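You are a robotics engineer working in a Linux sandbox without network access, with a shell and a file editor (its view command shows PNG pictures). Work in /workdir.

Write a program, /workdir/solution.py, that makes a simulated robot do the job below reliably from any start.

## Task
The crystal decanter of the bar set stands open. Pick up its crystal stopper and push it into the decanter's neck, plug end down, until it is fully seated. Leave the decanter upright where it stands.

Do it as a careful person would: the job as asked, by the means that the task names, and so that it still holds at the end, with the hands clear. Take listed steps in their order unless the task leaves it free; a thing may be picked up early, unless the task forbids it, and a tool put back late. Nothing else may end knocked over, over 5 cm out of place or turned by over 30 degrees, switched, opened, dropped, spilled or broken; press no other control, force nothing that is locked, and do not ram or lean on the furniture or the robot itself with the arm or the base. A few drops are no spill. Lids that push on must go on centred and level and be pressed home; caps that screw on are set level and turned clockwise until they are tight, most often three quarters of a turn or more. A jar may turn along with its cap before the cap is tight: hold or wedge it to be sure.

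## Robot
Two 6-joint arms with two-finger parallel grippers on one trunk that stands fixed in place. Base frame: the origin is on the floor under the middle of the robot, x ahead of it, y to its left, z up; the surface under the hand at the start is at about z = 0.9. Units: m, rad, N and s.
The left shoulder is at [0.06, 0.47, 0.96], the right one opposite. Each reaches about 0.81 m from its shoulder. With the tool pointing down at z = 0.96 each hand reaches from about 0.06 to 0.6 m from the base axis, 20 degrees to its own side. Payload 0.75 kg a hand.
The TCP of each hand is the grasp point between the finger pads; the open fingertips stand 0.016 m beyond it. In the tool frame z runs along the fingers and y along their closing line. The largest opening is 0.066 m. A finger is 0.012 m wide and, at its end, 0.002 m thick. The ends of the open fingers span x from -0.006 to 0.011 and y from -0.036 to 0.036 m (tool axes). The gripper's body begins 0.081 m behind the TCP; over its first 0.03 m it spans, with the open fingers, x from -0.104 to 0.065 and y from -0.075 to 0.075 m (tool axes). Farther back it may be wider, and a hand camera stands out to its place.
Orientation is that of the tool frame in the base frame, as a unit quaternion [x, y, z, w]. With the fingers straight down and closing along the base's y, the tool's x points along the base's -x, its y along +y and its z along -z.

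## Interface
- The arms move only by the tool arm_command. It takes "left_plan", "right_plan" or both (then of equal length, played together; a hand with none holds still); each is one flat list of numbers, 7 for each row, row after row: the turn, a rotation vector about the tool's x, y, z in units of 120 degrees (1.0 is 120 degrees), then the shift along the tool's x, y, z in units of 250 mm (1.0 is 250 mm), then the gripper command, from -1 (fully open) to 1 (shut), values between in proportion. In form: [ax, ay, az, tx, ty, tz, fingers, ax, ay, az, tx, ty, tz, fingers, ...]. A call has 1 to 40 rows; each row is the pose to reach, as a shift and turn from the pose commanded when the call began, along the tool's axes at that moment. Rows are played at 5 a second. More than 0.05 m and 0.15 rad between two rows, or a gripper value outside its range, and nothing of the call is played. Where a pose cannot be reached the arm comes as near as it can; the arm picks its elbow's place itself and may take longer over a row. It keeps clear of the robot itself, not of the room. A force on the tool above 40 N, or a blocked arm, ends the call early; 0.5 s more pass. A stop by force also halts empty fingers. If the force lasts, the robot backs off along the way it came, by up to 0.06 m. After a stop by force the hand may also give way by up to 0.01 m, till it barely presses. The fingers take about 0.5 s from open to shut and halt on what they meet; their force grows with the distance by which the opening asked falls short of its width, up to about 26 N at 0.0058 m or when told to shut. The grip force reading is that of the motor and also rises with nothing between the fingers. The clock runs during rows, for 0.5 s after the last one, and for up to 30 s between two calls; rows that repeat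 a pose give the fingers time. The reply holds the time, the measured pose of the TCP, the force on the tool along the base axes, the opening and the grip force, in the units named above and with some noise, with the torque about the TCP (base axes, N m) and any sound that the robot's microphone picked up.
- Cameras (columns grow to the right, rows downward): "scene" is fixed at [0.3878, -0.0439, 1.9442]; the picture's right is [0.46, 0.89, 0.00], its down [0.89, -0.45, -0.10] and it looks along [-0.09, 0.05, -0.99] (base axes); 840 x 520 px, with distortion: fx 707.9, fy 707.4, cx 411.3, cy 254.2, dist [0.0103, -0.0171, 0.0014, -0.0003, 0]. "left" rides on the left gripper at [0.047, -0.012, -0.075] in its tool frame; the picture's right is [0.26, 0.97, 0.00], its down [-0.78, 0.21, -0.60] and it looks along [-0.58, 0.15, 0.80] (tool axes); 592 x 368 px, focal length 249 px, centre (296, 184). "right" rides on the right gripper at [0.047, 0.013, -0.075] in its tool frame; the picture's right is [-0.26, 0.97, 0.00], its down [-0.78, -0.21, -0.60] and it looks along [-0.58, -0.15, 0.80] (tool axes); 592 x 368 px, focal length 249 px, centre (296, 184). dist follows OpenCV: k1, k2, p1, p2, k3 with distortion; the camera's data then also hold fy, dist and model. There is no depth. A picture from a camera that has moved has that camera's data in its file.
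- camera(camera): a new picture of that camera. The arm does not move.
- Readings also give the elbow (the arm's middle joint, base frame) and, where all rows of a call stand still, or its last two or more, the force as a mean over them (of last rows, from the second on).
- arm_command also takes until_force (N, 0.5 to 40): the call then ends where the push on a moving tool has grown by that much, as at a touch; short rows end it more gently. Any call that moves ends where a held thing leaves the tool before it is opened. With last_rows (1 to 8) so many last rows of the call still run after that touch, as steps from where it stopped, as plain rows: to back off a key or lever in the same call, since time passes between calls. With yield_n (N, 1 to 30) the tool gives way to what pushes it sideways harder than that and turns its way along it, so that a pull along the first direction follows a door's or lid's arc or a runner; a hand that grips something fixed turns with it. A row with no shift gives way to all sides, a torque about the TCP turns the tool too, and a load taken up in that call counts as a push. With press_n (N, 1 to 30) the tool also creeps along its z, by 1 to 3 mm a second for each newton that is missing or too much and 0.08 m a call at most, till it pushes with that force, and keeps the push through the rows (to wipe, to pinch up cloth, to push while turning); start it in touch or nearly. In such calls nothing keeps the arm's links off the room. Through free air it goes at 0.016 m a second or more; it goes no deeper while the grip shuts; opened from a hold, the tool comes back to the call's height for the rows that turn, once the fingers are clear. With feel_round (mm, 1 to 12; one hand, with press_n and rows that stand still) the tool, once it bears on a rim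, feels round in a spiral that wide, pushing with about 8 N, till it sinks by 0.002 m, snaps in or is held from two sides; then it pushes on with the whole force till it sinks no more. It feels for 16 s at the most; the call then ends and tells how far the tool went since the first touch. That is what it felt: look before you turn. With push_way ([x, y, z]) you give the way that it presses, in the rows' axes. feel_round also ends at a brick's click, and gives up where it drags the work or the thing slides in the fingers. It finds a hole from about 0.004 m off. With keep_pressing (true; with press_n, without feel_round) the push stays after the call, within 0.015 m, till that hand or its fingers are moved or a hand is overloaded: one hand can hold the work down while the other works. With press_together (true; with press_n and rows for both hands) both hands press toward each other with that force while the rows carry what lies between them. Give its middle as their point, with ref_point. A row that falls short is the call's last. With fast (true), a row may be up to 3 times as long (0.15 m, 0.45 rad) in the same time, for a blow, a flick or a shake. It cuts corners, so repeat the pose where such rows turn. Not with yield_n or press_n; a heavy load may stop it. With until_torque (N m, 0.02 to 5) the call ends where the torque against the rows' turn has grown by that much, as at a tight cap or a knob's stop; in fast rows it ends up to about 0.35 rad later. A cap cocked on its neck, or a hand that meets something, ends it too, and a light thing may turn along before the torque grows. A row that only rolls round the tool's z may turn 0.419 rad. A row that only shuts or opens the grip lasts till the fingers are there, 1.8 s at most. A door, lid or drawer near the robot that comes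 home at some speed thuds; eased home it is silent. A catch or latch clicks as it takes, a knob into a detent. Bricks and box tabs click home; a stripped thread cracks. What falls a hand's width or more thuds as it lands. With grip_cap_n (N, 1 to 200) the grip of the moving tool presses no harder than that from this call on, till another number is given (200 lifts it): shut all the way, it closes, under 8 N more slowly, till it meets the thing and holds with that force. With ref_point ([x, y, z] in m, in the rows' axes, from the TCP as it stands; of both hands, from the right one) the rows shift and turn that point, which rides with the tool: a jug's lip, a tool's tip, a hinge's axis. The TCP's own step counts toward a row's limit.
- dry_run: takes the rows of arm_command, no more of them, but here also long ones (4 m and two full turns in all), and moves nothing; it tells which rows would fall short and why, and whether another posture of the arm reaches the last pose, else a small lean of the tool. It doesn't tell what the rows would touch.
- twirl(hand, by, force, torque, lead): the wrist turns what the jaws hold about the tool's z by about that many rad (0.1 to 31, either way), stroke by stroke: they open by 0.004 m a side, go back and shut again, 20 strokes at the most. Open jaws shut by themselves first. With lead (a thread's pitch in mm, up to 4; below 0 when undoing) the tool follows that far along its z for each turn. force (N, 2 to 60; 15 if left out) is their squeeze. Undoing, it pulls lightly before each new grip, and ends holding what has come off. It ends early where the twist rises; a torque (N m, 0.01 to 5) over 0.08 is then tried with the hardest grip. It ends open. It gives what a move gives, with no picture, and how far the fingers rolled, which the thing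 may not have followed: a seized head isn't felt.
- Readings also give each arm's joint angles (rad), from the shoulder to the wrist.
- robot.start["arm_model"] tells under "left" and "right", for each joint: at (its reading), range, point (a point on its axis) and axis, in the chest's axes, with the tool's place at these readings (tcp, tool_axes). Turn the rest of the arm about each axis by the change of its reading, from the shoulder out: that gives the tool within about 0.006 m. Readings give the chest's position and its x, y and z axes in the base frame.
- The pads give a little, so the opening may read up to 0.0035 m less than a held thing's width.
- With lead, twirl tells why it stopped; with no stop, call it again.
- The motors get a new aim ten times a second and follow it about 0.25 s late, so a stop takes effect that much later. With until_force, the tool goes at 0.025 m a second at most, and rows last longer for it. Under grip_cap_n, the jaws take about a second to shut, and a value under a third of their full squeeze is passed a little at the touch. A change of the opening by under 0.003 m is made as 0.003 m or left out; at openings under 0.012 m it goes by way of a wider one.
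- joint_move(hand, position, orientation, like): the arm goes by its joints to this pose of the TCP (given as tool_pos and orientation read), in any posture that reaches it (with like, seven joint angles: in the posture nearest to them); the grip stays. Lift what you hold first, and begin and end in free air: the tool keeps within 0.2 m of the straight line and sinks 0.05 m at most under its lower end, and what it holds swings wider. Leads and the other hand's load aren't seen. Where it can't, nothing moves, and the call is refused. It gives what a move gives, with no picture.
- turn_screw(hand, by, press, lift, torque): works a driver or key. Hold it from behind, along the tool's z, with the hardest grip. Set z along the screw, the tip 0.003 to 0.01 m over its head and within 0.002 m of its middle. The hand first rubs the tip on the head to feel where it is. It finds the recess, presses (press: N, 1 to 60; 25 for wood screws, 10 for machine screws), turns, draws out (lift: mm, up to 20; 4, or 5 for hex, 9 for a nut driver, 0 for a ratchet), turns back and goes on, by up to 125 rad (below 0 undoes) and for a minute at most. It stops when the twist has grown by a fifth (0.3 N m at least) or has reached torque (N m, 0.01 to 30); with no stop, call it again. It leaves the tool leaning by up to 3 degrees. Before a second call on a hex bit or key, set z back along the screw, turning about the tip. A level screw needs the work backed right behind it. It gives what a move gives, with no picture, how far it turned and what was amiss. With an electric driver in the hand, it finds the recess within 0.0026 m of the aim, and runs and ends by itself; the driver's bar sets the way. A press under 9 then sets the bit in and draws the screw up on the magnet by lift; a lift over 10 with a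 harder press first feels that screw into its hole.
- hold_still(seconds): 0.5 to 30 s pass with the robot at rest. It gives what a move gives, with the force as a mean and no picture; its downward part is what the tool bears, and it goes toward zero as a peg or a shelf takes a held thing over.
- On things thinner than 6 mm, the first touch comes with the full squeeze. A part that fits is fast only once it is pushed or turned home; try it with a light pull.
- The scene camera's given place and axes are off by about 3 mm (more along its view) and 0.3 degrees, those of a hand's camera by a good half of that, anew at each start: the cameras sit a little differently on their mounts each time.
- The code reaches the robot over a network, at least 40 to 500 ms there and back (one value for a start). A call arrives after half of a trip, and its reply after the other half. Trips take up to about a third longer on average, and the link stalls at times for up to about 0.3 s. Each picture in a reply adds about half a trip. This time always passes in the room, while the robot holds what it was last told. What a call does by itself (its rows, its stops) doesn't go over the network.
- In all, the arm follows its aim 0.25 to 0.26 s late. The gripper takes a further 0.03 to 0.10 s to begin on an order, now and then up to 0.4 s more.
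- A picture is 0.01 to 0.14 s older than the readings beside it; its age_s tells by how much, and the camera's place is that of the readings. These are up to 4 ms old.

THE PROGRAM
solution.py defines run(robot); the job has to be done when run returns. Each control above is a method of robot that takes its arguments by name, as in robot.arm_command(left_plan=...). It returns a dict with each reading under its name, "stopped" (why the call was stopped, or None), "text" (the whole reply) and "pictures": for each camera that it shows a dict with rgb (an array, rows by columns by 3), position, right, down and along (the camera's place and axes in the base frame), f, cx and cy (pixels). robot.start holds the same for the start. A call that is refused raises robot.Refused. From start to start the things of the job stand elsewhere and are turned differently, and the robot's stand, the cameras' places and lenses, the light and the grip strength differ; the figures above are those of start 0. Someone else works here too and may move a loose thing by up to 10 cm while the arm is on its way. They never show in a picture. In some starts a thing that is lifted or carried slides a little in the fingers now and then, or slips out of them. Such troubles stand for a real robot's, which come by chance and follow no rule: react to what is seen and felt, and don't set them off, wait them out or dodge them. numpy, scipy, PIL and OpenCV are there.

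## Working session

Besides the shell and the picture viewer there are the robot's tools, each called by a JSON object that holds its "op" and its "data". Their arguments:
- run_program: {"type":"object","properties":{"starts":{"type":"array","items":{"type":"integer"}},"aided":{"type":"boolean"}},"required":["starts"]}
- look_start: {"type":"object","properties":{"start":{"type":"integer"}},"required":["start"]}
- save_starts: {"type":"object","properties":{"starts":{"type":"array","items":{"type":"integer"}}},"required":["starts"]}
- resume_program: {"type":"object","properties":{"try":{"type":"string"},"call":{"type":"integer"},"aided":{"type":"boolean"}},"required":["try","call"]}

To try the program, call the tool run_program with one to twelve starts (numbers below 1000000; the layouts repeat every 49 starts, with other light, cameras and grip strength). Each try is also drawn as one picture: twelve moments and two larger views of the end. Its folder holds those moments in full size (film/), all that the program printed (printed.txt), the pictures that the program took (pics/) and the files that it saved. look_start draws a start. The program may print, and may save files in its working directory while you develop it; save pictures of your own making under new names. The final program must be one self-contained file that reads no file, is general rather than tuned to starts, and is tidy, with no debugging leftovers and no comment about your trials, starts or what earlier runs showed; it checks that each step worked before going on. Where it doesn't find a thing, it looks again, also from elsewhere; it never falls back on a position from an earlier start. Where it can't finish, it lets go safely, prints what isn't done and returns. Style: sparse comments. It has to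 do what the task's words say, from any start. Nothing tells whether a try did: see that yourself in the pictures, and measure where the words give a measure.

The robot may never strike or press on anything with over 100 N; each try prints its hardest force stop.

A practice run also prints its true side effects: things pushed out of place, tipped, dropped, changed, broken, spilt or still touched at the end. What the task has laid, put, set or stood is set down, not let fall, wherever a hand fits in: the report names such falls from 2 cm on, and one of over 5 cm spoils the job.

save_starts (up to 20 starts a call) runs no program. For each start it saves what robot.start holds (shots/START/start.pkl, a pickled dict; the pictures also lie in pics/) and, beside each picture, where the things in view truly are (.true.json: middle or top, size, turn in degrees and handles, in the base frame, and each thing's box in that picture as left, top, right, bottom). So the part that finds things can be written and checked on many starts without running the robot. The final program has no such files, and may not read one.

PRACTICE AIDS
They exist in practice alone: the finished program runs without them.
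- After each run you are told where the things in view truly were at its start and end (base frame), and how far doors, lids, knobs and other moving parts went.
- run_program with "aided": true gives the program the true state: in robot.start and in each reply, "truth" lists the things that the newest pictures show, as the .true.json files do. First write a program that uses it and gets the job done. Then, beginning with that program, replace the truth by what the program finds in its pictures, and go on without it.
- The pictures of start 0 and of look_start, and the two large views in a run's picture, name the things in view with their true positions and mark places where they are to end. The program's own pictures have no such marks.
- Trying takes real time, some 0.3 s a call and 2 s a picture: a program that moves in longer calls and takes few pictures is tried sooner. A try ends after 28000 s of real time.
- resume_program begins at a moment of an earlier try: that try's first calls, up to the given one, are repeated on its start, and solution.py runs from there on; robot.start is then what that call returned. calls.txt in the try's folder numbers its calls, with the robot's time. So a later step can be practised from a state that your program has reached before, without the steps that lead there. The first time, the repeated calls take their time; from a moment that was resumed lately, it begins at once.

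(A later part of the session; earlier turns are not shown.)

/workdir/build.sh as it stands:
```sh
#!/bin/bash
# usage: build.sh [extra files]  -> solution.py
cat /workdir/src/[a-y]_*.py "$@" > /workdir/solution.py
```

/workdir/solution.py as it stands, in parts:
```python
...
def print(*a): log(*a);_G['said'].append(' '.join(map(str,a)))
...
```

```bash
cd /workdir && cat src/e_plan.py; cat dbg.py; cat dbg7.py
```

```text
# ---------------------------------------------------------------- planning

CLUTTER_HEIGHT = 0.12
CLOSE, HOVER, OVERHEAD = 0.006, 0.012, 0.027
APPROACH = 0.06
REGRASP_COST = 1.0
STOPPER_RADII = np.array([0.04, 0.017])
# The stopper in the tool frame, for each angle between its axis and the fingers.
HOLDS = np.array([inv(pointing(UP * HEAD, 0, angle * DEG)) for angle in range(-140, 141, 5)])


def distances(mask):
    return cv2.distanceTransform(np.pad(mask, 1).astype(np.uint8), cv2.DIST_L2, 5)[1:-1, 1:-1] * CELL


def lookup(grid, points):
    index = np.rint((points[..., :2] - GRID[0, 0, :2]) / CELL).astype(int).clip(0, np.array(grid.shape) - 1)
    return grid[index[..., 0], index[..., 1]]


def stopper_centres(places):
    return places[..., None, :3, 3] + places[..., None, :3, 2] * np.array([[HEAD], [0.012]])


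class Room:
    """What is known of the table: the decanter, the loose stopper, bare wood and clutter."""

    def __init__(self):
        self.decanter = self.stopper = None
        self.failed_grasps = []
        self.bare = self.inland = self.uncluttered = np.ones(GRID.shape[:2])

    def chart(self, view):
        """Map the bare wood round the decanter, the table's edge before it and the clutter beyond it."""
        pixels = view.project(GRID)
        ours = np.ones_like(view.clear)
        for shape, place in ((DECANTER, self.decanter), (STOPPER, self.stopper)):
            if place is not None:
                view.cover(ours, shape, place)
        ours = sample(cv2.erode(ours, np.ones((7, 7))), pixels) < 0.5
        wood = sample(view.wood * (1 - view.busy), pixels, cv2.BORDER_CONSTANT) > 0.5
        near = (norm(GRID - self.decanter[:3, 3]) < 0.12) & (GRID[..., 0] > self.decanter[0, 3] - 0.04)
        hue = sample(blur(view.tones, 2), pixels)[..., 2]
        wood &= np.abs(hue - np.median(hue[near & (wood | ours)])) < 0.12
        wood |= ours & (distances(~wood) < 0.05) & np.maximum.accumulate(wood & ~ours)
        labels = cv2.connectedComponents(cv2.medianBlur(wood.astype(np.uint8), 7))[1]
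        bare = np.isin(labels, labels[near]) & (labels > 0)
        table = cv2.morphologyEx(np.maximum.accumulate(bare).astype(np.uint8), cv2.MORPH_CLOSE, np.ones((1, 41)))
        floor = (table == 0) & (GRID[..., 0] < 0.45)
        self.bare, self.inland, self.uncluttered = distances(bare), distances(~floor), distances(bare | ours | floor)

    def depth(self, stopper):
        """How far the plug is in the neck; negative if it is elsewhere."""
        foot = stopper[:3, 3] - self.decanter[:3, 3]
        return LIP - foot[2] if norm(foot[:2]) < 0.01 and foot[2] > LIP / 2 else -1.0

    def fit_stopper(self, view, place, freedom):
        if self.decanter is not None and self.depth(place) > -0.005:
            view = view.without(DECANTER, self.decanter)
        return fit_shape(STOPPER, [view], place, freedom)

    def gaps(self, centres, radii):
        """The least gap between spheres and the decanter, and the least height over the table."""
        height = centres[..., 2] - TABLE
        if self.decanter is None:
            return (height - radii - LIP - 0.045).min(-1), (height - radii).min(-1)
        local = apply(inv(self.decanter), centres)
        body = norm((np.abs(local) - (0.045, 0.045, 0.155)).clip(0))
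        neck = np.hypot((norm(local[..., :2]) - 0.029).clip(0), (local[..., 2] - LIP).clip(0))
        return (np.minimum(body, neck) - radii).min(-1), (height - radii).min(-1)

    def proof_needed(self, stopper):
        """How well a stopper must fit the pictures: other cut glass looks much like it."""
        head = middle_of(STOPPER, stopper)
        if self.gaps(head[None], 0)[0] < 0.01:
            return np.inf
        return 0.24 if lookup(self.bare, head) > 0 else 0.29

    def stopper_gap(self, centres, radii):
        """The least gap between spheres and the stopper, which may be on the decanter while its place is not known."""
        if self.stopper is None and self.decanter is None:
            return np.inf
        place = shifted(self.decanter, UP * (LIP - 0.01)) if self.stopper is None else self.stopper
        return ((norm(centres[..., None, :] - stopper_centres(place)) - STOPPER_RADII).min(-1) - radii).min(-1)

    def hazard(self, points):
        """A rough chance that the stopper, dropped from these points, bounces off the table or into the clutter."""
        bounce = 0.01 + 0.25 * (points[..., 2] - TABLE - 0.03).clip(0)
        return np.exp(-lookup(self.inland, points) / bounce) + 0.3 * np.exp(-lookup(self.bare, points) / bounce)

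    def doubt(self, centres, radii):
        """How deep the spheres may reach into clutter, whose height is not known."""
        beside = radii + 0.01 - lookup(self.uncluttered, centres)
        return np.minimum(beside, TABLE + CLUTTER_HEIGHT + radii - centres[..., 2]).clip(0).max(-1)

    def strain(self, hand, tools, shape=OPEN_HAND):
        """The cost of tool poses: high near the arm's limits and near things, infinite where they can't be taken."""
        cost = np.full(tools.shape[:-2], np.inf)
        able = lean_of(tools) > 114 * DEG
        q = hand.joints(tools[able])
        ease = hand.arm.ease(q)
        able[able], q, ease = ease > 0.1, q[ease > 0.1], ease[ease > 0.1]
        centres, radii = hand.spheres(q, shape)
        gap, height = self.gaps(centres, radii)
        body = (centres[..., 2] - radii - TABLE)[:, 2 * len(FINGER_SPHERES):].min(-1)
        gap = np.minimum(gap, 2 * body)
        value = (0.12 / (ease - 0.07)) ** 2 + 0.1 * (q[:, 3] + q[:, 5]) ** 2
        value += (0.015 / np.maximum(gap, MM)) ** 2 + (self.doubt(centres, radii) / 0.018) ** 2
        cost[able] = np.where((gap > 0.008) & (height > 0.002), value, np.inf)
        return cost

    def clearance(self, hand, q):
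        """At these joint angles: the least gap between the arm with its load and anything known, and the doubt."""
        centres, radii = hand.spheres(q)
        if hand.held is not None:
            centres = np.concatenate([centres, stopper_centres(hand.forward(q) @ hand.held)], -2)
            radii = np.r_[radii, STOPPER_RADII]
        gap = np.minimum(*self.gaps(centres, radii))
        if hand.held is None:
            gap = np.minimum(gap, self.stopper_gap(centres, radii))
        return gap, self.doubt(centres, radii)

    def route(self, hand, goal):
        """The cost and the joint angles of a way to a tool pose: clear, short, and with a load over bare table."""
        ends = []
        for tool in (hand.tool, goal):
            inward = (hand.arm.shoulder - tool[:3, 3]) * (1, 1, 0)
            asides, rises = [inward * share for share in (0, 0.12, 0.3)], [0, 0.05, 0.12, 0.2]
            if hand.held is not None:
                asides, rises = asides + [AHEAD * 0.04, AHEAD * 0.09, LEFT * 0.06, -LEFT * 0.06], rises + [-0.1, -0.17]
            q = hand.joints(pose([aside + UP * rise for aside in asides for rise in rises]) @ tool)
            able = (hand.arm.ease(q) > 0.05) & (self.clearance(hand, q)[0] > 0.02)
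            ends.append(q[able | (np.arange(len(q)) == 0)])
        routes = np.array([[hand.q, first, second, ends[1][0]] for first, second in itertools.product(*ends)])
        steps = np.diff(routes, axis=1)
        q = (routes[:, :-1, None] + steps[:, :, None] * np.linspace(0, 1, 16)[:, None]).reshape(len(routes), -1, 6)
        gap, doubt = self.clearance(hand, q)
        shortfall = (np.minimum(gap[:, [0, -1]].min(1), 0.035) - gap.min(1)).clip(0)
        cost = norm(steps * (1, 1, 1, 0.3, 0.3, 0.1)).sum(1) + 0.05 * (norm(steps) > 0.01).sum(1)
        cost += 100 * shortfall + (shortfall / 0.005) ** 2 + 40 * (0.04 - gap).clip(0).mean(1) + 40 * doubt.max(1)
        if hand.held is not None:
            heads = stopper_centres(hand.forward(q) @ hand.held)[:, :, 0]
            cost += 100 * (self.hazard(heads[:, 1:]) * norm(np.diff(heads, axis=1))).sum(1)
        best = cost.argmin()
        return np.inf if shortfall[best] > 0.02 and gap[best].min() < 0.005 else cost[best], routes[best]

    def grasps(self, stoppers, hold):
        """Tool poses for each of the head's four sides, kept off the table."""
        tools = stoppers[..., None, :, :] @ QUARTERS @ inv(hold)
        short = (TABLE + 0.024 + 0.03 * np.abs(tools[..., 2, 1]) - tools[..., 2, 3]).clip(0)
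        return tools @ pose(-UP * (short / np.maximum(-tools[..., 2, 2], 0.5))[..., None])

    def grasp_costs(self, hand, stoppers, hold):
        tools = self.grasps(stoppers, hold)
        cost = self.strain(hand, tools) + 0.4 * ((lean_of(tools) / DEG - 150) / 30) ** 2
        failures = sum((norm(tools[..., :3, 3] - failed[:3, 3]) < 0.025)
                       & ((tools[..., :3, :3] * failed[:3, :3]).sum((-2, -1)) > 1 + 2 * np.cos(20 * DEG))
                       for failed in self.failed_grasps)
        cost += 3 * failures
        cost[(np.abs(tools[..., 2, 1]) > 0.65) | (failures > 1)] = np.inf
        able = np.isfinite(cost)
        cost[able] = np.maximum(cost[able], self.strain(hand, backed(tools[able], APPROACH)))
        return cost

    def insertion(self, hand, hold, height=CLOSE):
        """The cost of inserting with this hold, and the stopper's pose with its foot level with the lip."""
        mouths = pose(self.decanter[:3, 3] + UP * LIP) @ turned(UP, np.arange(0, 360, 5) * DEG)
        angle = np.arctan2(-hold[0, 2], -hold[2, 2]) / DEG
        cost = self.strain(hand, shifted(mouths, UP * height) @ inv(hold))
        cost += 0.5 * ((angle - 35) / 25) ** 2 + (max(angle - 48, 0) / 7) ** 2
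        return cost.min(), mouths[cost.argmin()]

    def sighting(self, hand, over_mouth):
        """A pose beside the mouth from which neither the fingers nor the held stopper hide the decanter."""
        around, distance, tilt = combinations(np.arange(0, 360, 20) * DEG, (0.07, 0.11), np.arange(0, 50, 10) * DEG)
        places = over_mouth[:3, 3] + about(UP, around) @ AHEAD * distance[:, None]
        tools = pointing(places, hand.arm.heading(places), tilt)
        skin = apply(self.decanter, np.vstack([circle(0, 44), circle(75, 44), circle(150, 44), circle(185, 28)]))
        shown = np.array([hand.would_see(tool, skin).mean() for tool in tools])
        cost = self.strain(hand, tools).clip(0, 99) + 12 * self.hazard(places) + 4 / (shown + 0.1)
        cost += 10 * (norm(places - hand.tool[:3, 3]) + distance) + np.abs(np.pi - tilt - lean_of(over_mouth))
        best_by_side = {np.where(np.cos(around - side) > 0.7, cost, np.inf).argmin() for side in around[::30]}
        finalists = sorted(best_by_side, key=lambda k: cost[k])[:3]
        return tools[min(finalists, key=lambda k: cost[k] + 0.3 * self.route(hand, tools[k])[0])]

    def lookouts(self, hand, target, nearest):
        """Tool poses that show the target between and beyond the fingertips, with their costs."""
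        swing, tilt, distance = combinations((0, -25, 25), (15, 30, 45), nearest * np.array([1, 4 / 3, 5 / 3]))
        tools = pointing(target, hand.arm.heading(target) + swing * DEG, tilt * DEG)
        tools = tools @ pose(AHEAD * 0.035 - UP * distance[:, None])
        way = norm(tools[:, :3, 3] - hand.tool[:3, 3])
        cost = self.strain(hand, tools) + distance + 0.005 * np.abs(tilt - 30) + 0.5 * way
        if self.decanter is not None and norm((target - self.decanter[:3, 3])[:2]) > 0.06:
            sight = ((tools @ hand.mount)[:, None, :3, 3] - target) * np.linspace(0.1, 1, 10)[:, None] + target
            cost += 30 * -self.gaps(sight, 0.035)[0].clip(None, 0)
        able = np.isfinite(cost) & (self.stopper_gap(*hand.spheres(hand.joints(tools))) > 0.02)
        return [(value, hand, tool) for value, tool in zip(cost[able], tools[able])]

    def pushes(self, hand, way):
        """The cost of the best push of the stopper along a level way, and its first and last tool poses."""
        head = middle_of(STOPPER, self.stopper) * (1, 1, 0) + UP * (TABLE + 0.034)
        heading, tilt, back, aside = combinations(range(0, 360, 20), (0, 20, 40, 52), (0.05, 0.065, 0.085), (0, -1, 1))
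        line = head + np.cross(UP, way) * 0.012 * aside[:, None]
        first, last = (pointing(line + way * reach, heading * DEG, tilt * DEG) for reach in (-back[:, None], 0.025))
        path = np.array([shifted(first, UP * 0.1), shifted(first, UP * 0.04), first, (first + last) / 2, last])
        cost = self.strain(hand, path, SHUT_HAND).max(0) + 10 * back + np.abs(aside)
        cost[(self.stopper_gap(*hand.spheres(hand.joints(path[:3]), SHUT_HAND)) < 0.003).any(0)] = np.inf
        best = cost.argmin()
        return cost[best], first[best], last[best]

    def stands(self):
        """Where the stopper could be set down: upright, or else lying, if it is not upright now."""
        spots = GRID[::6, ::6].reshape(-1, 3)
        spots = spots[(lookup(self.bare, spots) > 0.05) & (norm(spots - self.decanter[:3, 3]) > 0.115)]
        spots = spots[np.argsort(norm(spots - self.decanter[:3, 3]))[:100]]
        rests, lean = resting(0, 15, 90), lean_of(self.stopper) / DEG
        if lean > 30:
            rests = np.vstack([rests, resting(102 if lean > 120 else 66.3, 30)])
        return (pose(spots * (1, 1, 0))[:, None] @ rests).reshape(-1, 4, 4)


class Plan:
    """The cheapest chain of grasps and set-downs that ends with the stopper over the decanter's mouth."""

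    def __init__(self, room, hands):
        self.room, self.hands, self.stands = room, hands, np.vstack([room.stopper[None], room.stands()])
        self.options = list(itertools.product(hands, HOLDS))
        # Planning for a higher start leaves reach to spare for a hold that comes out a few degrees off.
        direct = np.array([room.insertion(*option, OVERHEAD)[0] for option in self.options])
        costs = np.array([room.grasp_costs(hand, self.stands, hold).min(-1) for hand, hold in self.options])
        rest = REGRASP_COST + 8 * room.hazard(self.stands[:, :3, 3] + UP * 0.15)
        self.onward, rest[0] = direct, np.inf
        for _ in range(3):
            self.after_stand = rest + (costs + self.onward[:, None]).min(0)
            self.onward = np.minimum(direct, (costs + self.after_stand).min(1))

    def costs(self, stopper):
        lifted = shifted(stopper, UP * max(self.room.depth(stopper) + HOVER, 0))
        costs = np.array([self.room.grasp_costs(hand, lifted, hold) for hand, hold in self.options])
        return costs + self.onward[:, None]

    def grasp(self, stopper):
        """The hand to take the stopper with and the tool's pose in the stopper's frame, or None."""
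        costs = self.costs(stopper)
        option, side = np.unravel_index(costs.argmin(), costs.shape)
        if not np.isfinite(costs.min()):
            return None
        hand, hold = self.options[option]
        return hand, inv(stopper) @ self.room.grasps(stopper, hold)[side]

    def shove(self):
        """The hand and the end poses of the push that best brings the stopper into the open, or None."""
        room, best = self.room, (np.inf, None)
        middle = GRID.reshape(-1, 3)[np.argmax(room.bare.clip(0, 0.1) - 0.05 * norm(GRID - room.decanter[:3, 3]))]
        for way in about(UP, np.arange(0, 360, 20) * DEG) @ AHEAD:
            goal = shifted(room.stopper, way * 0.06)
            head = middle_of(STOPPER, goal)
            if room.gaps(stopper_centres(goal), STOPPER_RADII)[0] < -0.01 or lookup(room.inland, head) < 0.03:
                continue
            crowded = max(0.16 - norm((head - room.decanter[:3, 3])[:2]), 0)
            remote = max(min(norm((head - hand.arm.shoulder)[:2]) for hand in self.hands) - 0.5, 0)
            value = min(self.costs(goal).min(), 15) + 100 * (crowded + remote)
            value += 40 * room.hazard(head) + 10 * norm(head - middle)
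            for hand in self.hands:
                cost, first, last = room.pushes(hand, way)
                best = min(best, (value + cost, (hand, first, last)), key=lambda item: item[0])
        return best[1]

    def easiest(self, hand, extra):
        """The cost of the best stand for the held stopper, and that stand; where it came from, if none will do."""
        costs = self.room.grasp_costs(hand, self.stands, hand.held) + extra[:, None]
        costs[norm((self.stands - self.room.decanter)[:, :2, 3]) < 0.1] = np.inf
        stand, side = np.unravel_index(costs.argmin(), costs.shape)
        return costs.min(), self.stands[stand] @ QUARTERS[side]

    def refuge(self, hand):
        """Where to put the held stopper away, near to where it came from."""
        return self.easiest(hand, 10 * norm((self.stands - self.stands[0])[:, :3, 3]))[1]

    def stand(self, hand):
        """Where to set the held stopper down for another grasp; None if it had better go straight to the decanter."""
        cost, stand = self.easiest(hand, self.after_stand.clip(0, 99))
        return None if self.room.insertion(hand, hand.held)[0] < cost else stand


np.set_printoptions(precision=1,suppress=True,linewidth=200)
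import sys,time,pickle,traceback
_LOG=open('log.txt','w');_pr=print
def log(*a): _pr(*a,file=_LOG,flush=True)
def print(*a): log(*a);_G['said'].append(' '.join(map(str,a)))
def show(P): return np.r_[P[:3,3]*1000,rotvec(P)/DEG]
_G=dict(n=0,ims=[],last='',said=[],views=[],pics=0,T={})
def _wrap(cls,name):
    f=getattr(cls,name)
    def g(self,*a,**k):
        _G['job']=self
        log('==',name,'t',_G.get('t'),'call',_G['n'],*[x.name if isinstance(x,Hand) else ((x[:3,3]*1000,int(lean_of(x)/DEG+.5)) if getattr(x,'shape',0)==(4,4) else '') for x in a])
        _G['said'].append(name[:3]+''.join(x.name[0].upper() for x in a if isinstance(x,Hand)))
        return f(self,*a,**k)
    setattr(cls,name,g)
for _n in ('pick','set_down','insert','press','survey','on_decanter','nudge'):
    if hasattr(Job,_n): _wrap(Job,_n)
_fs=fit_shape
def fit_shape(shape,views,place,freedom):
    P,sc=_fs(shape,views,place,freedom)
    who=sys._getframe(1).f_code.co_name
    if who=='fit_stopper': who=sys._getframe(2).f_code.co_name
    if who not in ('<listcomp>','search','refit','judged','check_hold','<genexpr>','identify','on_decanter'):
        log('  fit',who,'D' if shape is DECANTER else 'S','%.2f'%sc,show(P)[:3],'d',np.r_[(P-place)[:3,3]*1000,rotvec(P@inv(place))/DEG])
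        _draw(views[0],shape,P,'%s %.2f'%(who,sc))
    return P,sc
def _draw(v,shape,P,t):
    im=v.rgb.copy();uv=v.project(outline(shape,v,P,4)[0])
    for p,ok in zip(uv,v.shows(uv)): cv2.circle(im,(int(np.clip(p[0],-9,999)+.5),int(np.clip(p[1],-9,999)+.5)),1,(0,255,0) if ok else (255,0,255),-1)
    im=cv2.resize(im,(444,276),interpolation=cv2.INTER_AREA);cv2.putText(im,'%d %s'%(len(_G['ims']),t),(3,270),0,.5,(255,255,0),1,cv2.LINE_AA);_G['ims'].append(im);log('   tile',len(_G['ims'])-1,'pic',_G['pics'])
_rk=ranked
def ranked(f):
    R=_rk(f)
    if sys._getframe(1).f_code.co_name=='check_hold': _G['hs']=R[0][1]
    if sys._getframe(1).f_code.co_name=='on_decanter': _G['os']=R[0][1]
    return R
_se=search
def search(shape,view,rests,*a,**k):
    t=time.time();F=_se(shape,view,rests,*a,**k);(a or k) or log('  search %.1fs'%(time.time()-t),[('%.2f'%s,(P[:2,3]*1000).round().tolist(),int(lean_of(P)/DEG)) for P,s in F[:4]]);return F
_id=identify
def identify(shape,views,families,spot):
    R=[_id(shape,views,[f],spot) for f in families];P,sc=ranked(R)[0]
    log('  identify','S' if shape is STOPPER else 'D',spot*1000,['%.2f'%s for _,s in R],*([] if P is None else [middle_of(shape,P)*1000,int(lean_of(P)/DEG+.5)]))
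    if P is not None: _draw(views[0],shape,P,'ident %.2f'%sc)
    return P,sc
_od=Job.on_decanter
def _on(self):
    ins=self.inspect;V=[]
    self.inspect=lambda t,**k:(V.append(ins(t,**k)),V[-1])[1]
    P=_od(self);del self.inspect
    if P is None: log('  on_decanter: none %.2f'%_G.get('os',-1))
    else:
        v=V[-1].without(DECANTER,self.room.decanter);log('  on_decanter %.2f gl %.2f depth %.1f lean %.1f'%(_fs(STOPPER,[v],P,freedoms(.1,.1))[1],glassiness(STOPPER,V[-1],P),self.room.depth(P)*1000,lean_of(P)/DEG),show(P));_draw(v,STOPPER,P,'on')
    return P
Job.on_decanter=_on
_lk=Hand.look
def _look(self,reference=None):
    h0=self.held;t0=self.tool;v=_lk(self,reference)
    log('  look',self.name,'placed' if v.placed else ('-' if reference is None else 'NOT PLACED'),step_between(t0,self.tool)/np.repeat([MM,DEG],3),*(['held %.2f d'%_G['hs'],(apply(self.held,UP*HEAD)-apply(h0,UP*HEAD))*1000,rotvec(self.held@inv(h0))/DEG,'at',show(self.tool@self.held)[:3]] if h0 is not None else []))
    if h0 is not None: _draw(v,STOPPER,self.tool@self.held,'held %.2f'%_G['hs'])
    j=_G.get('job')
    _G['views'].append(dict(pic=_G['pics'],pose=v.pose,placed=v.placed,hand=self.name,q=self.q,error=self.error,tool=self.tool,held=self.held,held0=h0,width=self.width,truth=_G['T'],who=sys._getframe(1).f_code.co_name,decanter=j and j.room.decanter,stopper=j and j.room.stopper))
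    return v
Hand.look=_look
_st=Hand.settle
def _settle(self,tool,*a,**k):
    c=_G['n'];_st(self,tool,*a,**k);log('  settle',_G['n']-c,show(inv(tool)@self.tool))
Hand.settle=_settle
class _Spy:
    def __init__(s,r): s._r=r
    def __getattr__(s,k): return getattr(s._r,k)
    def _truth(s,r):
        T={t['name']:t for t in r.get('truth',[])};_G['T']=T
        o=' '.join('%s %s y%s t%s'%(k[8:11],T[k]['centre'],T[k].get('yaw'),T[k].get('tilt')) for k in ('crystal stopper','crystal decanter') if k in T)
        if 'crystal stopper' in T: _G['sto']=T['crystal stopper']['centre'],T['crystal stopper']['tilt']
        if o and o!=_G['last']: log('    TRUE',o);_G['last']=o
    def camera(s,**k):
        r=s._r.camera(**k);'heard' in r['text'] and log('    camera',r['text'][-80:]);_G['n']+=1;_G['pics']+=1;s._truth(r);return r
    def arm_command(s,**k):
        r=s._r.arm_command(**k);_G['n']+=1;_G['t']=r['clock']
        n='left' if 'left_plan' in k else 'right'
        extra=[l for l in r['text'].split('\n') if not l.startswith(('left','right','clock','chest','stops so')) or 'of reach' in l]
        who=[];f=sys._getframe(1)
        while f: who.append(f.f_code.co_name);f=f.f_back
        if extra or norm(np.array(r[n+'_wrist_force']))>22 or 'press' in who or 'release' in who or sys._getframe(3).f_locals.get('touching') or 'rise' in who: log('    call',_G['n'],'t',r['clock'],r[n+'_tool_pos'],r[n+'_wrist_force'],r[n+'_width'],'elbow',r[n+'_joint angles'][3],'<'.join(who[2:5]),' | '.join(extra)[:300])
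        if 'insert' in who and sys._getframe(3).f_locals.get('touching'): _G['said'].append('v')
        _G['said']+=re.findall('heard: (pop|thud)',r['text'])
        return r
_run=run
def run(robot):
    s=_Spy(robot);s._truth(robot.start)
    try: _run(s)
    finally:
        ims=_G['ims'];_pr('; '.join(_G['said']),'|',_G.get('sto'))
        pickle.dump(_G['views'],open('views.pkl','wb'))
        if ims:
            ims=ims+[ims[0]*0]*(-len(ims)%4)
            cv2.imwrite('fits.jpg',np.vstack([np.hstack(ims[i:i+4]) for i in range(0,len(ims),4)])[...,::-1])


_fol=Hand.follow
def _ff(self,path,touching=False):
    who=[];f=sys._getframe(1)
    while f: who.append(f.f_code.co_name);f=f.f_back
    if self.held is None or _G.get('forced') or 'insert' not in who or 'move' not in who or 'park' in who: return _fol(self,path,touching)
    rng=np.random.default_rng(int(abs(self.q.sum())*1e6))
    if 'travel' in who and rng.random()<0.4: return _fol(self,path,touching)
    _G['forced']=1;k=int(len(path)*rng.uniform(.3,1))+1
    _fol(self,path[:k]);_G['said'].append('DROP%s'%(np.round(self.load[:3,3],2).tolist(),));log('DROP')
    self.set_grip(OPEN);self.grip=SHUT;self.play([self.command]*5)
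    raise Trouble('forced slip')
Hand.follow=_ff
```

```bash
cd /workdir && ls runs | tail -40 | tr '\n' ' '; echo; for f in runs/05[5-8]*/printed.txt; do echo "$f: $(tail -1 $f | cut -c1-260)"; done | grep -i "nud" ; ./build.sh dbg.py dbg7.py
```

```text
055_start24 055_start31 055_start36 055_start41 055_start7 055_start70 055_start72 055_start8 056_start1 056_start12 056_start14 056_start17 056_start29 056_start33 056_start37 056_start43 056_start47 056_start6 056_start7 056_start9 057_start1 057_start11 057_start12 057_start14 057_start23 057_start24 057_start25 057_start27 057_start30 057_start43 057_start44 057_start47 058_start10 058_start20 058_start28 058_start3 058_start35 058_start40 058_start45 058_start7 
runs/055_start15/printed.txt: sur; picL; Trouble: the stopper slipped out of the fingers.; sur; nud; sur; picL; setL; sur; picL; insL; v; preL; on_; The stopper is seated. | ([0.344, -0.033, 1.099], 0)
runs/056_start14/printed.txt: sur; picL; insL; DROP[0.39, -0.01, 1.12]; thud; Trouble: forced slip.; sur; on_; nud; sur; on_; nud; sur; on_; nud; Trouble: the left arm is at the end of its reach.; sur; on_; nud; Trouble: the left arm is at the end of its reach.; sur; on_; nud; Trouble: no 
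runs/056_start17/printed.txt: sur; picL; insL; DROP[0.36, 0.07, 1.12]; thud; Trouble: forced slip.; sur; on_; nud; sur; on_; picL; setL; sur; picL; insL; v; preL; on_; The stopper is seated. | ([0.316, 0.031, 1.099], 0)
runs/056_start33/printed.txt: sur; picL; setL; picR; insR; DROP[0.37, -0.23, 1.12]; Trouble: forced slip.; sur; Trouble: the stopper can't be found.; sur; on_; nud; Trouble: no hand can get at the stopper.; sur; Trouble: the stopper can't be found.; sur; on_; nud; Trouble: no hand can get 
runs/056_start43/printed.txt: sur; picL; setL; picR; insR; DROP[0.31, -0.05, 1.11]; thud; Trouble: forced slip.; sur; Trouble: the stopper can't be found.; sur; on_; nud; Trouble: no hand can get at the stopper.; sur; Trouble: the stopper can't be found.; sur; on_; Trouble: the stopper can
runs/057_start23/printed.txt: sur; picL; insL; Trouble: the stopper slipped out of the fingers.; sur; nud; sur; picL; setL; picR; insR; DROP[0.36, -0.02, 1.12]; thud; Trouble: forced slip.; sur; picR; insR; v; preR; on_; The stopper is seated. | ([0.472, -0.02, 1.099], 0)
runs/057_start44/printed.txt: sur; picL; setL; picR; insR; DROP[0.46, -0.11, 1.12]; thud; Trouble: forced slip.; sur; on_; nud; Trouble: the right arm is at the end of its reach.; sur; on_; nud; Trouble: the right arm is at the end of its reach.; sur; on_; nud; Trouble: the left arm is at 
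```

{"op": "run_program", "data": {"starts": [14,17,23,44,33,43,15,19], "aided": true}}

```text
start 14: the program ran to its end; ended at 218 s after 103 calls; force stops 0; side effects: none; picture: runs/059_start14/film.png
truly, at the start (base frame, m): crystal decanter middle [0.383, -0.056, 0.994], turned -68.0 degrees; crystal stopper middle [0.38, 0.1, 0.932], turned -90.0 degrees; sticky notes middle [0.535, 0.305, 0.905], turned -108.0 degrees; stoneware mug middle [0.632, 0.193, 0.955], turned -90.0 degrees
truly, at the end (base frame, m): crystal decanter middle [0.383, -0.056, 0.994], turned -68.0 degrees; felt buffing block middle [0.575, 0.415, 0.916], turned -15.0 degrees; sticky notes middle [0.535, 0.305, 0.905], turned -108.0 degrees; crystal stopper middle [0.383, -0.056, 1.099], turned 120.0 degrees
truly, parts that move: tablet lid turns from 0 (shut) to 126 (open) degrees: 126.5 at the start, 126.5 to 126.5 on the way, 126.5 at the end
sur; picL; insL; DROP[0.4, 0.06, 1.11]; thud; Trouble: forced slip.; sur; picL; setL; sur; picL; insL; v; preL; on_; The stopper is seated. | ([0.383, -0.056, 1.099], 0)

start 17: the program ran to its end; ended at 315 s after 149 calls; force stops 0; side effects: none; picture: runs/059_start17/film.png
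truly, at the start (base frame, m): crystal decanter middle [0.317, 0.031, 0.994], turned -128.0 degrees; crystal stopper middle [0.38, 0.15, 0.932], turned -90.0 degrees; sticky notes middle [0.535, 0.355, 0.905], turned -108.0 degrees; stoneware mug middle [0.632, 0.243, 0.955], turned -90.0 degrees; cut glass tumbler middle [0.628, -0.274, 0.958], turned -69.0 degrees
truly, at the end (base frame, m): crystal decanter middle [0.317, 0.031, 0.994], turned -128.0 degrees; sticky notes middle [0.535, 0.355, 0.905], turned -108.0 degrees
truly, parts that move: tablet lid turns from 0 (shut) to 126 (open) degrees: 126.5 at the start, 126.5 to 126.5 on the way, 126.5 at the end
sur; picL; insL; DROP[0.37, 0.14, 1.11]; thud; Trouble: forced slip.; sur; nudL; sur; nudL; sur; picR; setR; sur; picR; insR; v; v; v; preR; on_; The stopper is seated. | ([0.317, 0.031, 1.099], 0)

start 23: the program ran to its end; ended at 202 s after 105 calls; force stops 0; side effects: none; picture: runs/059_start23/film.png
truly, at the start (base frame, m): crystal decanter middle [0.472, -0.02, 0.994], turned 15.0 degrees; crystal stopper middle [0.43, 0.15, 0.932], turned -90.0 degrees
truly, at the end (base frame, m): crystal decanter middle [0.472, -0.02, 0.994], turned 15.0 degrees; sticky notes middle [0.585, 0.355, 0.905], turned -108.0 degrees
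truly, parts that move: tablet lid turns from 0 (shut) to 126 (open) degrees: 126.5 at the start, 126.5 to 126.5 on the way, 126.5 at the end
sur; picL; insL; DROP[0.43, 0.12, 1.04]; thud; Trouble: forced slip.; sur; picL; setL; sur; picL; insL; v; preL; on_; The stopper is seated. | ([0.472, -0.02, 1.099], 0)

start 44: the program ran to its end; ended at 482 s after 203 calls; force stops 0; side effects: none; picture: runs/059_start44/film.png
truly, at the start (base frame, m): crystal decanter middle [0.424, -0.112, 0.994], turned 164.0 degrees; crystal stopper middle [0.48, 0.1, 0.932], turned -90.0 degrees
truly, at the end (base frame, m): crystal decanter middle [0.424, -0.112, 0.994], turned 164.0 degrees; crystal stopper middle [0.424, -0.112, 1.099], turned -75.0 degrees
truly, parts that move: tablet lid turns from 0 (shut) to 126 (open) degrees: 126.5 at the start, 126.5 to 126.5 on the way, 126.5 at the end
sur; picL; setL; picR; insR; DROP[0.44, 0.01, 1.05]; thud; Trouble: forced slip.; sur; nudL; sur; nudL; sur; picL; setL; sur; picL; setL; picR; insR; v; v; v; preR; on_; The stopper is seated. | ([0.424, -0.112, 1.099], 0)

start 33: the program ran to its end; ended at 296 s after 160 calls; force stops 0; side effects: none; picture: runs/059_start33/film.png
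truly, at the start (base frame, m): crystal decanter middle [0.349, -0.157, 0.994], turned -65.0 degrees; sticky notes middle [0.535, 0.355, 0.905], turned -108.0 degrees; felt buffing block middle [0.575, 0.465, 0.916], turned -15.0 degrees; crystal stopper middle [0.38, 0.15, 0.932], turned -90.0 degrees; cut glass tumbler middle [0.628, -0.274, 0.958], turned -69.0 degrees; leather coaster middle [0.63, -0.275, 0.911], turned -90.0 degrees
truly, at the end (base frame, m): crystal decanter middle [0.349, -0.157, 0.994], turned -65.0 degrees; crystal stopper middle [0.349, -0.157, 1.099], turned -55.0 degrees; sticky notes middle [0.535, 0.355, 0.905], turned -108.0 degrees; felt buffing block middle [0.575, 0.465, 0.916], turned -15.0 degrees
truly, parts that move: tablet lid turns from 0 (shut) to 126 (open) degrees: 126.5 at the start, 126.5 to 126.5 on the way, 126.5 at the end
sur; picL; setL; picR; insR; DROP[0.36, -0.19, 1.12]; thud; Trouble: forced slip.; sur; on_; picR; setR; sur; picL; setL; picR; insR; v; preR; on_; The stopper is seated. | ([0.349, -0.157, 1.099], 0)

start 43: the program ran to its end; ended at 359 s after 179 calls; force stops 0; side effects: none; picture: runs/059_start43/film.png
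truly, at the start (base frame, m): crystal decanter middle [0.434, -0.085, 0.994], turned -3.0 degrees; crystal stopper middle [0.43, 0.1, 0.932], turned -90.0 degrees; felt buffing block middle [0.625, 0.415, 0.916], turned -15.0 degrees; sticky notes middle [0.585, 0.305, 0.905], turned -108.0 degrees
truly, at the end (base frame, m): crystal decanter middle [0.434, -0.085, 0.994], turned -3.0 degrees; crystal stopper middle [0.434, -0.085, 1.099], turned 11.0 degrees
truly, parts that move: tablet lid turns from 0 (shut) to 126 (open) degrees: 126.5 at the start, 126.5 to 126.5 on the way, 126.5 at the end
sur; picL; setL; Trouble: the stopper slipped out of the fingers.; sur; picL; Trouble: the stopper slipped out of the fingers.; sur; picL; setL; picR; insR; DROP[0.37, 0.06, 1.04]; thud; Trouble: forced slip.; sur; picL; setL; picR; insR; v; preR; on_; The stopper is seated. | ([0.434, -0.085, 1.099], 0)

start 15: the program ran to its end; ended at 148 s after 77 calls; force stops 0; side effects: none; picture: runs/059_start15/film.png
truly, at the start (base frame, m): crystal decanter middle [0.344, -0.033, 0.994], turned 69.0 degrees; crystal stopper middle [0.43, 0.1, 0.932], turned -90.0 degrees
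truly, at the end (base frame, m): crystal decanter middle [0.344, -0.033, 0.994], turned 69.0 degrees; crystal stopper middle [0.344, -0.033, 1.099], turned 24.0 degrees; felt buffing block middle [0.625, 0.415, 0.916], turned -15.0 degrees
truly, parts that move: tablet lid turns from 0 (shut) to 126 (open) degrees: 126.5 at the start, 126.5 to 126.5 on the way, 126.5 at the end
sur; picL; insL; DROP[0.35, 0.04, 1.12]; thud; Trouble: forced slip.; sur; on_; picL; insL; v; preL; on_; The stopper is seated. | ([0.344, -0.033, 1.099], 0)

start 19: the program ran to its end; ended at 2001 s after 663 calls; force stops 0; side effects: decanter/cap on the floor; picture: runs/059_start19/film.png
truly, at the start (base frame, m): crystal decanter middle [0.377, -0.092, 0.994], turned -83.0 degrees; crystal stopper middle [0.43, 0.2, 0.932], turned -90.0 degrees; sticky notes middle [0.585, 0.405, 0.905], turned -108.0 degrees; felt buffing block middle [0.625, 0.515, 0.916], turned -15.0 degrees
truly, at the end (base frame, m): crystal decanter middle [0.377, -0.092, 0.994], turned -83.0 degrees; sticky notes middle [0.585, 0.405, 0.905], turned -108.0 degrees; felt buffing block middle [0.625, 0.515, 0.916], turned -15.0 degrees
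truly, parts that move: tablet lid turns from 0 (shut) to 126 (open) degrees: 126.5 at the start, 126.5 to 126.5 on the way, 126.5 at the end; dim key slides from 0 (shut) to 2 (open) mm: -0 at the start, -0 to -0 on the way, -0 at the end; bright key slides from 0 (shut) to 2 (open) mm: -0 at the start, -0 to -0 on the way, -0 at the end; escape key slides from 0 (shut) to 2 (open) mm: -0 at the start, -0 to -0 on the way, -0 at the end; find key slides from 0 (shut) to 2 (open) mm: -0 at the start, -0 to -0 on the way, -0 at the end; copy key slides from 0 (shut) to 2 (open) mm: -0 at the start, -0 to -0 on the way, -0 at the end; paste key slides from 0 (shut) to 2 (open) mm: -0 at the start, -0 to -0 on the way, -0 at the end; three key slides from 0 (shut) to 2 (open) mm: -0 at the start, -0 to -0 on the way, -0 at the end
sur; picL; setL; picR; Trouble: the stopper slid in the fingers.; sur; picR; insR; DROP[0.37, -0.09, 1.11]; thud; Trouble: forced slip.; sur; on_; Trouble: the stopper can't be found.; sur; on_; Trouble: the stopper can't be found.; sur; on_; Trouble: the stopper can't be found.; sur; on_; picR; Trouble: the stopper is not where it was.; sur; on_; picR; Trouble: the stopper is not where it was.; sur; on_; picR; Trouble: the stopper is not where it was.; sur; on_; picR; Trouble: the stopper is not where it was.; sur; on_; Trouble: the stopper can't be found.; sur; on_; Trouble: the stopper can't be found.; Not done: the stopper is not seated in the decanter. | ([0.385, -0.211, 1.159], 39)
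```

```bash
cd /workdir && grep -n "identify S\|== pick\|fit pick\|Trouble" runs/059_start19/log.txt | awk 'NR>8' | grep -v "\['0.0" | cut -c1-170 | grep -B2 -A3 "== pick" | tail -40
```

```text
63:Trouble: the stopper slid in the fingers.
76:  identify S [407.4 123.  930. ] ['0.35', '0.17', '0.20', '0.26', '0.20'] [407.1 118.1 948.7] 0
78:== pick t 146.0 call 63 right (array([ 0. ,  0. , 48.7]), 130)
80:  fit pick S 0.38 [407.3 117.7 900. ] d [ 0.2 -0.4  0.   0.   0.  -1. ]
85:  fit pick S 0.35 [406.9 117.5 900. ] d [-0.4 -0.1  0.   0.   0.   1.3]
90:  fit pick S 0.42 [406.  117.2 901. ] d [-0.9 -0.3  1.   0.   0.  -0.3]
--
436:  identify S [ 360.5 -128.7  931. ] ['0.10', '0.15', '0.14', '0.15', '0.13'] [ 355.2 -126.9  921.6] 175
438:Trouble: the stopper can't be found.
452:== pick t 1154.7 call 397 right (array([ 0. ,  0. , 48.7]), 145)
454:  fit pick S 0.06 [ 369.1  -94.2 1056.5] d [-4.6 -0.5  0.   0.  -0.  -0.5]
456:Trouble: the stopper is not where it was.
467:== pick t 1199.0 call 412 right (array([-0. ,  0. , 48.7]), 145)
469:  fit pick S 0.08 [ 370.5  -88.9 1056.7] d [-4.4  4.2  0.  -0.  -0.  -5.1]
471:Trouble: the stopper is not where it was.
482:== pick t 1243.2 call 427 right (array([ 0. ,  0. , 48.7]), 145)
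484:  fit pick S 0.08 [ 369.6  -88.3 1055.7] d [-5.1  5.   0.   0.  -0.  -3.4]
486:Trouble: the stopper is not where it was.
497:== pick t 1287.1 call 442 right (array([ 0. ,  0. , 48.7]), 145)
499:  fit pick S 0.07 [ 370.4  -94.5 1056.7] d [-3.2 -0.6  0.  -0.  -0.   1.5]
501:Trouble: the stopper is not where it was.
525:  identify S [355.6 -68.9 914.8] ['0.19', '0.26', '0.26', '0.27', '0.20'] [356.  -56.7 930.5] 90
```

```bash
cd /workdir && ./build.sh && python -m pyflakes solution.py 2>&1 | head; python - <<'E'
import ast,re
s=open('solution.py').read()
t=ast.parse(s)
names=set()
for n in ast.walk(t):
    if isinstance(n,(ast.FunctionDef,ast.ClassDef)): names.add(n.name)
    if isinstance(n,ast.Name) and isinstance(n.ctx,ast.Store): names.add(n.id)
    if isinstance(n,ast.Attribute) and isinstance(n.ctx,ast.Store): names.add(n.attr)
    if isinstance(n,ast.arg): names.add(n.arg)
for n in sorted(names):
    c=len(re.findall(r'\b'+n+r'\b',s))
    if c<2: print('once',n)
print(max(map(len,s.split('\n'))), len(s.split('\n')))
print([l for l in s.split('\n') if 'open(' in l or 'truth' in l or 'print' in l])
E
```

```text
python3.13: No module named pyflakes
120 1409
['            print(f"Trouble: {trouble}.")', '    print("The stopper is seated." if seated else "Not done: the stopper is not seated in the decanter.")']
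```

{"op": "run_program", "data": {"starts": [501,512,523,534,545,556,567,578,589,600,611,622]}}

```text
start 501: the program ran to its end; ended at 143 s after 73 calls; force stops 0; side effects: none; picture: runs/060_start501/film.png
truly, at the start (base frame, m): crystal decanter middle [0.446, -0.086, 0.994], turned 24.0 degrees; crystal stopper middle [0.48, 0.2, 0.932], turned -90.0 degrees
truly, at the end (base frame, m): crystal decanter middle [0.446, -0.086, 0.994], turned 23.0 degrees; crystal stopper middle [0.446, -0.086, 1.099], turned -115.0 degrees
truly, parts that move: tablet lid turns from 0 (shut) to 126 (open) degrees: 126.5 at the start, 126.5 to 126.5 on the way, 126.5 at the end
The stopper is seated.

start 512: the program ran to its end; ended at 904 s after 335 calls; force stops 0; side effects: none; picture: runs/060_start512/film.png
truly, at the start (base frame, m): crystal decanter middle [0.372, -0.121, 0.994], turned -169.0 degrees; crystal stopper middle [0.43, 0.15, 0.932], turned -90.0 degrees; sticky notes middle [0.585, 0.355, 0.905], turned -108.0 degrees; felt buffing block middle [0.625, 0.465, 0.916], turned -15.0 degrees
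truly, at the end (base frame, m): crystal decanter middle [0.372, -0.121, 0.994], turned -169.0 degrees; crystal stopper middle [0.372, -0.121, 1.099], turned -40.0 degrees; sticky notes middle [0.585, 0.355, 0.905], turned -108.0 degrees
truly, parts that move: tablet lid turns from 0 (shut) to 126 (open) degrees: 126.5 at the start, 126.5 to 126.5 on the way, 126.5 at the end; escape key slides from 0 (shut) to 2 (open) mm: -0 at the start, -0 to -0 on the way, -0 at the end; dim key slides from 0 (shut) to 2 (open) mm: -0 at the start, -0 to -0 on the way, -0 at the end; bright key slides from 0 (shut) to 2 (open) mm: -0 at the start, -0 to -0 on the way, -0 at the end
Trouble: the stopper slipped out of the fingers.
Trouble: the stopper slid in the fingers.
The stopper is seated.

start 523: the program ran to its end; ended at 149 s after 72 calls; force stops 0; side effects: none; picture: runs/060_start523/film.png
truly, at the start (base frame, m): crystal decanter middle [0.349, -0.157, 0.994], turned -65.0 degrees; sticky notes middle [0.535, 0.355, 0.905], turned -108.0 degrees; felt buffing block middle [0.575, 0.465, 0.916], turned -15.0 degrees; crystal stopper middle [0.38, 0.15, 0.932], turned -90.0 degrees
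truly, at the end (base frame, m): crystal decanter middle [0.349, -0.157, 0.994], turned -65.0 degrees; crystal stopper middle [0.349, -0.157, 1.099], turned -55.0 degrees; sticky notes middle [0.535, 0.355, 0.905], turned -108.0 degrees; felt buffing block middle [0.575, 0.465, 0.916], turned -15.0 degrees
truly, parts that move: tablet lid turns from 0 (shut) to 126 (open) degrees: 126.5 at the start, 126.5 to 126.5 on the way, 126.5 at the end
The stopper is seated.

start 534: the program ran to its end; ended at 129 s after 72 calls; force stops 0; side effects: none; picture: runs/060_start534/film.png
truly, at the start (base frame, m): crystal decanter middle [0.424, -0.112, 0.994], turned 164.0 degrees; crystal stopper middle [0.48, 0.1, 0.932], turned -90.0 degrees
truly, at the end (base frame, m): crystal decanter middle [0.423, -0.112, 0.994], turned 165.0 degrees; crystal stopper middle [0.423, -0.112, 1.099], turned -174.0 degrees
truly, parts that move: tablet lid turns from 0 (shut) to 126 (open) degrees: 126.5 at the start, 126.5 to 126.5 on the way, 126.5 at the end
The stopper is seated.

start 545: the program ran to its end; ended at 79 s after 44 calls; force stops 0; side effects: none; picture: runs/060_start545/film.png
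truly, at the start (base frame, m): crystal decanter middle [0.331, -0.024, 0.994], turned -173.0 degrees; crystal stopper middle [0.38, 0.15, 0.932], turned -90.0 degrees; cut glass tumbler middle [0.628, -0.274, 0.958], turned -69.0 degrees; stoneware mug middle [0.632, 0.243, 0.955], turned -90.0 degrees
truly, at the end (base frame, m): crystal decanter middle [0.331, -0.024, 0.994], turned -173.0 degrees; sticky notes middle [0.535, 0.355, 0.905], turned -108.0 degrees; felt buffing block middle [0.575, 0.465, 0.916], turned -15.0 degrees
truly, parts that move: tablet lid turns from 0 (shut) to 126 (open) degrees: 126.5 at the start, 126.5 to 126.5 on the way, 126.5 at the end
The stopper is seated.

start 556: the program ran to its end; ended at 69 s after 40 calls; force stops 0; side effects: none; picture: runs/060_start556/film.png
truly, at the start (base frame, m): crystal decanter middle [0.317, 0.031, 0.994], turned -128.0 degrees; crystal stopper middle [0.38, 0.15, 0.932], turned -90.0 degrees; sticky notes middle [0.535, 0.355, 0.905], turned -108.0 degrees; stoneware mug middle [0.632, 0.243, 0.955], turned -90.0 degrees; cut glass tumbler middle [0.628, -0.274, 0.958], turned -69.0 degrees
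truly, at the end (base frame, m): crystal decanter middle [0.317, 0.031, 0.994], turned -129.0 degrees; sticky notes middle [0.535, 0.355, 0.905], turned -108.0 degrees; felt buffing block middle [0.575, 0.465, 0.916], turned -15.0 degrees; cut glass tumbler middle [0.628, -0.274, 0.958], turned -69.0 degrees; crystal stopper middle [0.317, 0.031, 1.099], turned -50.0 degrees
truly, parts that move: tablet lid turns from 0 (shut) to 126 (open) degrees: 126.5 at the start, 126.5 to 126.5 on the way, 126.5 at the end
The stopper is seated.

start 567: the program ran to its end; ended at 85 s after 45 calls; force stops 0; side effects: none; picture: runs/060_start567/film.png
truly, at the start (base frame, m): crystal decanter middle [0.456, -0.03, 0.994], turned 134.0 degrees; sticky notes middle [0.585, 0.355, 0.905], turned -108.0 degrees; felt buffing block middle [0.625, 0.465, 0.916], turned -15.0 degrees; crystal stopper middle [0.43, 0.15, 0.932], turned -90.0 degrees
truly, at the end (base frame, m): crystal decanter middle [0.456, -0.03, 0.994], turned 134.0 degrees; sticky notes middle [0.585, 0.355, 0.905], turned -108.0 degrees
truly, parts that move: tablet lid turns from 0 (shut) to 126 (open) degrees: 126.5 at the start, 126.5 to 126.5 on the way, 126.5 at the end
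The stopper is seated.

start 578: the program ran to its end; ended at 83 s after 41 calls; force stops 0; side effects: none; picture: runs/060_start578/film.png
truly, at the start (base frame, m): crystal decanter middle [0.346, 0.053, 0.994], turned 119.0 degrees; crystal stopper middle [0.43, 0.2, 0.932], turned -90.0 degrees
truly, at the end (base frame, m): crystal decanter middle [0.346, 0.053, 0.994], turned 119.0 degrees; crystal stopper middle [0.346, 0.053, 1.099], turned -50.0 degrees; sticky notes middle [0.585, 0.405, 0.905], turned -108.0 degrees
truly, parts that move: tablet lid turns from 0 (shut) to 126 (open) degrees: 126.5 at the start, 126.5 to 126.5 on the way, 126.5 at the end
The stopper is seated.

start 589: the program ran to its end; ended at 87 s after 46 calls; force stops 0; side effects: none; picture: runs/060_start589/film.png
truly, at the start (base frame, m): crystal decanter middle [0.37, -0.059, 0.994], turned 14.0 degrees; sticky notes middle [0.585, 0.355, 0.905], turned -108.0 degrees; felt buffing block middle [0.625, 0.465, 0.916], turned -15.0 degrees; crystal stopper middle [0.43, 0.15, 0.932], turned -90.0 degrees
truly, at the end (base frame, m): crystal decanter middle [0.37, -0.059, 0.994], turned 14.0 degrees; crystal stopper middle [0.37, -0.059, 1.099], turned -59.0 degrees; sticky notes middle [0.585, 0.355, 0.905], turned -108.0 degrees
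truly, parts that move: tablet lid turns from 0 (shut) to 126 (open) degrees: 126.5 at the start, 126.5 to 126.5 on the way, 126.5 at the end
The stopper is seated.

start 600: the program ran to its end; ended at 85 s after 45 calls; force stops 0; side effects: none; picture: runs/060_start600/film.png
truly, at the start (base frame, m): crystal decanter middle [0.422, -0.058, 0.994], turned 88.0 degrees; crystal stopper middle [0.43, 0.15, 0.932], turned -90.0 degrees; sticky notes middle [0.585, 0.355, 0.905], turned -108.0 degrees; felt buffing block middle [0.625, 0.465, 0.916], turned -15.0 degrees
truly, at the end (base frame, m): crystal decanter middle [0.422, -0.058, 0.994], turned 88.0 degrees; sticky notes middle [0.585, 0.355, 0.905], turned -108.0 degrees; felt buffing block middle [0.625, 0.465, 0.916], turned -15.0 degrees
truly, parts that move: tablet lid turns from 0 (shut) to 126 (open) degrees: 126.5 at the start, 126.5 to 126.5 on the way, 126.5 at the end
The stopper is seated.

start 611: the program ran to its end; ended at 259 s after 146 calls; force stops 0; side effects: none; picture: runs/060_start611/film.png
truly, at the start (base frame, m): crystal decanter middle [0.472, -0.02, 0.994], turned 15.0 degrees; sticky notes middle [0.585, 0.355, 0.905], turned -108.0 degrees; felt buffing block middle [0.625, 0.465, 0.916], turned -15.0 degrees; crystal stopper middle [0.43, 0.15, 0.932], turned -90.0 degrees
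truly, at the end (base frame, m): crystal decanter middle [0.472, -0.02, 0.994], turned 15.0 degrees; sticky notes middle [0.585, 0.355, 0.905], turned -108.0 degrees; felt buffing block middle [0.625, 0.465, 0.916], turned -15.0 degrees
truly, parts that move: tablet lid turns from 0 (shut) to 126 (open) degrees: 126.5 at the start, 126.5 to 126.5 on the way, 126.5 at the end
Trouble: the stopper slipped out of the fingers.
Trouble: the left arm is at the end of its reach.
The stopper is seated.

start 622: the program ran to its end; ended at 119 s after 68 calls; force stops 0; side effects: none; picture: runs/060_start622/film.png
truly, at the start (base frame, m): crystal decanter middle [0.38, -0.107, 0.994], turned 174.0 degrees; sticky notes middle [0.585, 0.355, 0.905], turned -108.0 degrees; crystal stopper middle [0.43, 0.15, 0.932], turned -90.0 degrees; felt buffing block middle [0.625, 0.465, 0.916], turned -15.0 degrees
truly, at the end (base frame, m): crystal decanter middle [0.38, -0.107, 0.994], turned 174.0 degrees; crystal stopper middle [0.38, -0.107, 1.099], turned -141.0 degrees; sticky notes middle [0.585, 0.355, 0.905], turned -108.0 degrees
truly, parts that move: tablet lid turns from 0 (shut) to 126 (open) degrees: 126.5 at the start, 126.5 to 126.5 on the way, 126.5 at the end
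The stopper is seated.
```

```bash
cd /workdir && for s in 545 567 600 611 512; do ls runs/060_start$s/pics/*.png | tail -2; done; ls runs/060_start512; tail -5 runs/060_start512/calls.txt | cut -c1-200; python - <<'E'
import cv2,glob,numpy as np
ims=[]
for s in (545,567,600,611,512,501):
    f=sorted(glob.glob(f'/workdir/runs/060_start{s}/pics/*.png'))
    f=[x for x in f if 'scene' not in x][-1]
    im=cv2.imread(f);cv2.putText(im,str(s),(5,20),0,.7,(0,255,255),2);ims.append(im)
cv2.imwrite('/workdir/pics/a.jpg',np.vstack([np.hstack(ims[:3]),np.hstack(ims[3:])]))
E
```

```text
runs/060_start545/pics/052_left.png
runs/060_start545/pics/053_scene.png
runs/060_start567/pics/055_left.png
runs/060_start567/pics/056_scene.png
runs/060_start600/pics/054_left.png
runs/060_start600/pics/055_scene.png
runs/060_start611/pics/168_left.png
runs/060_start611/pics/169_scene.png
runs/060_start512/pics/368_right.png
runs/060_start512/pics/369_scene.png
calls.txt
film
film.png
pics
printed.txt
solution.py
331 896.4 s camera
332 898.8 s arm_command
333 899.1 s camera
334 900.0 s camera
335 904.3 s arm_command
```

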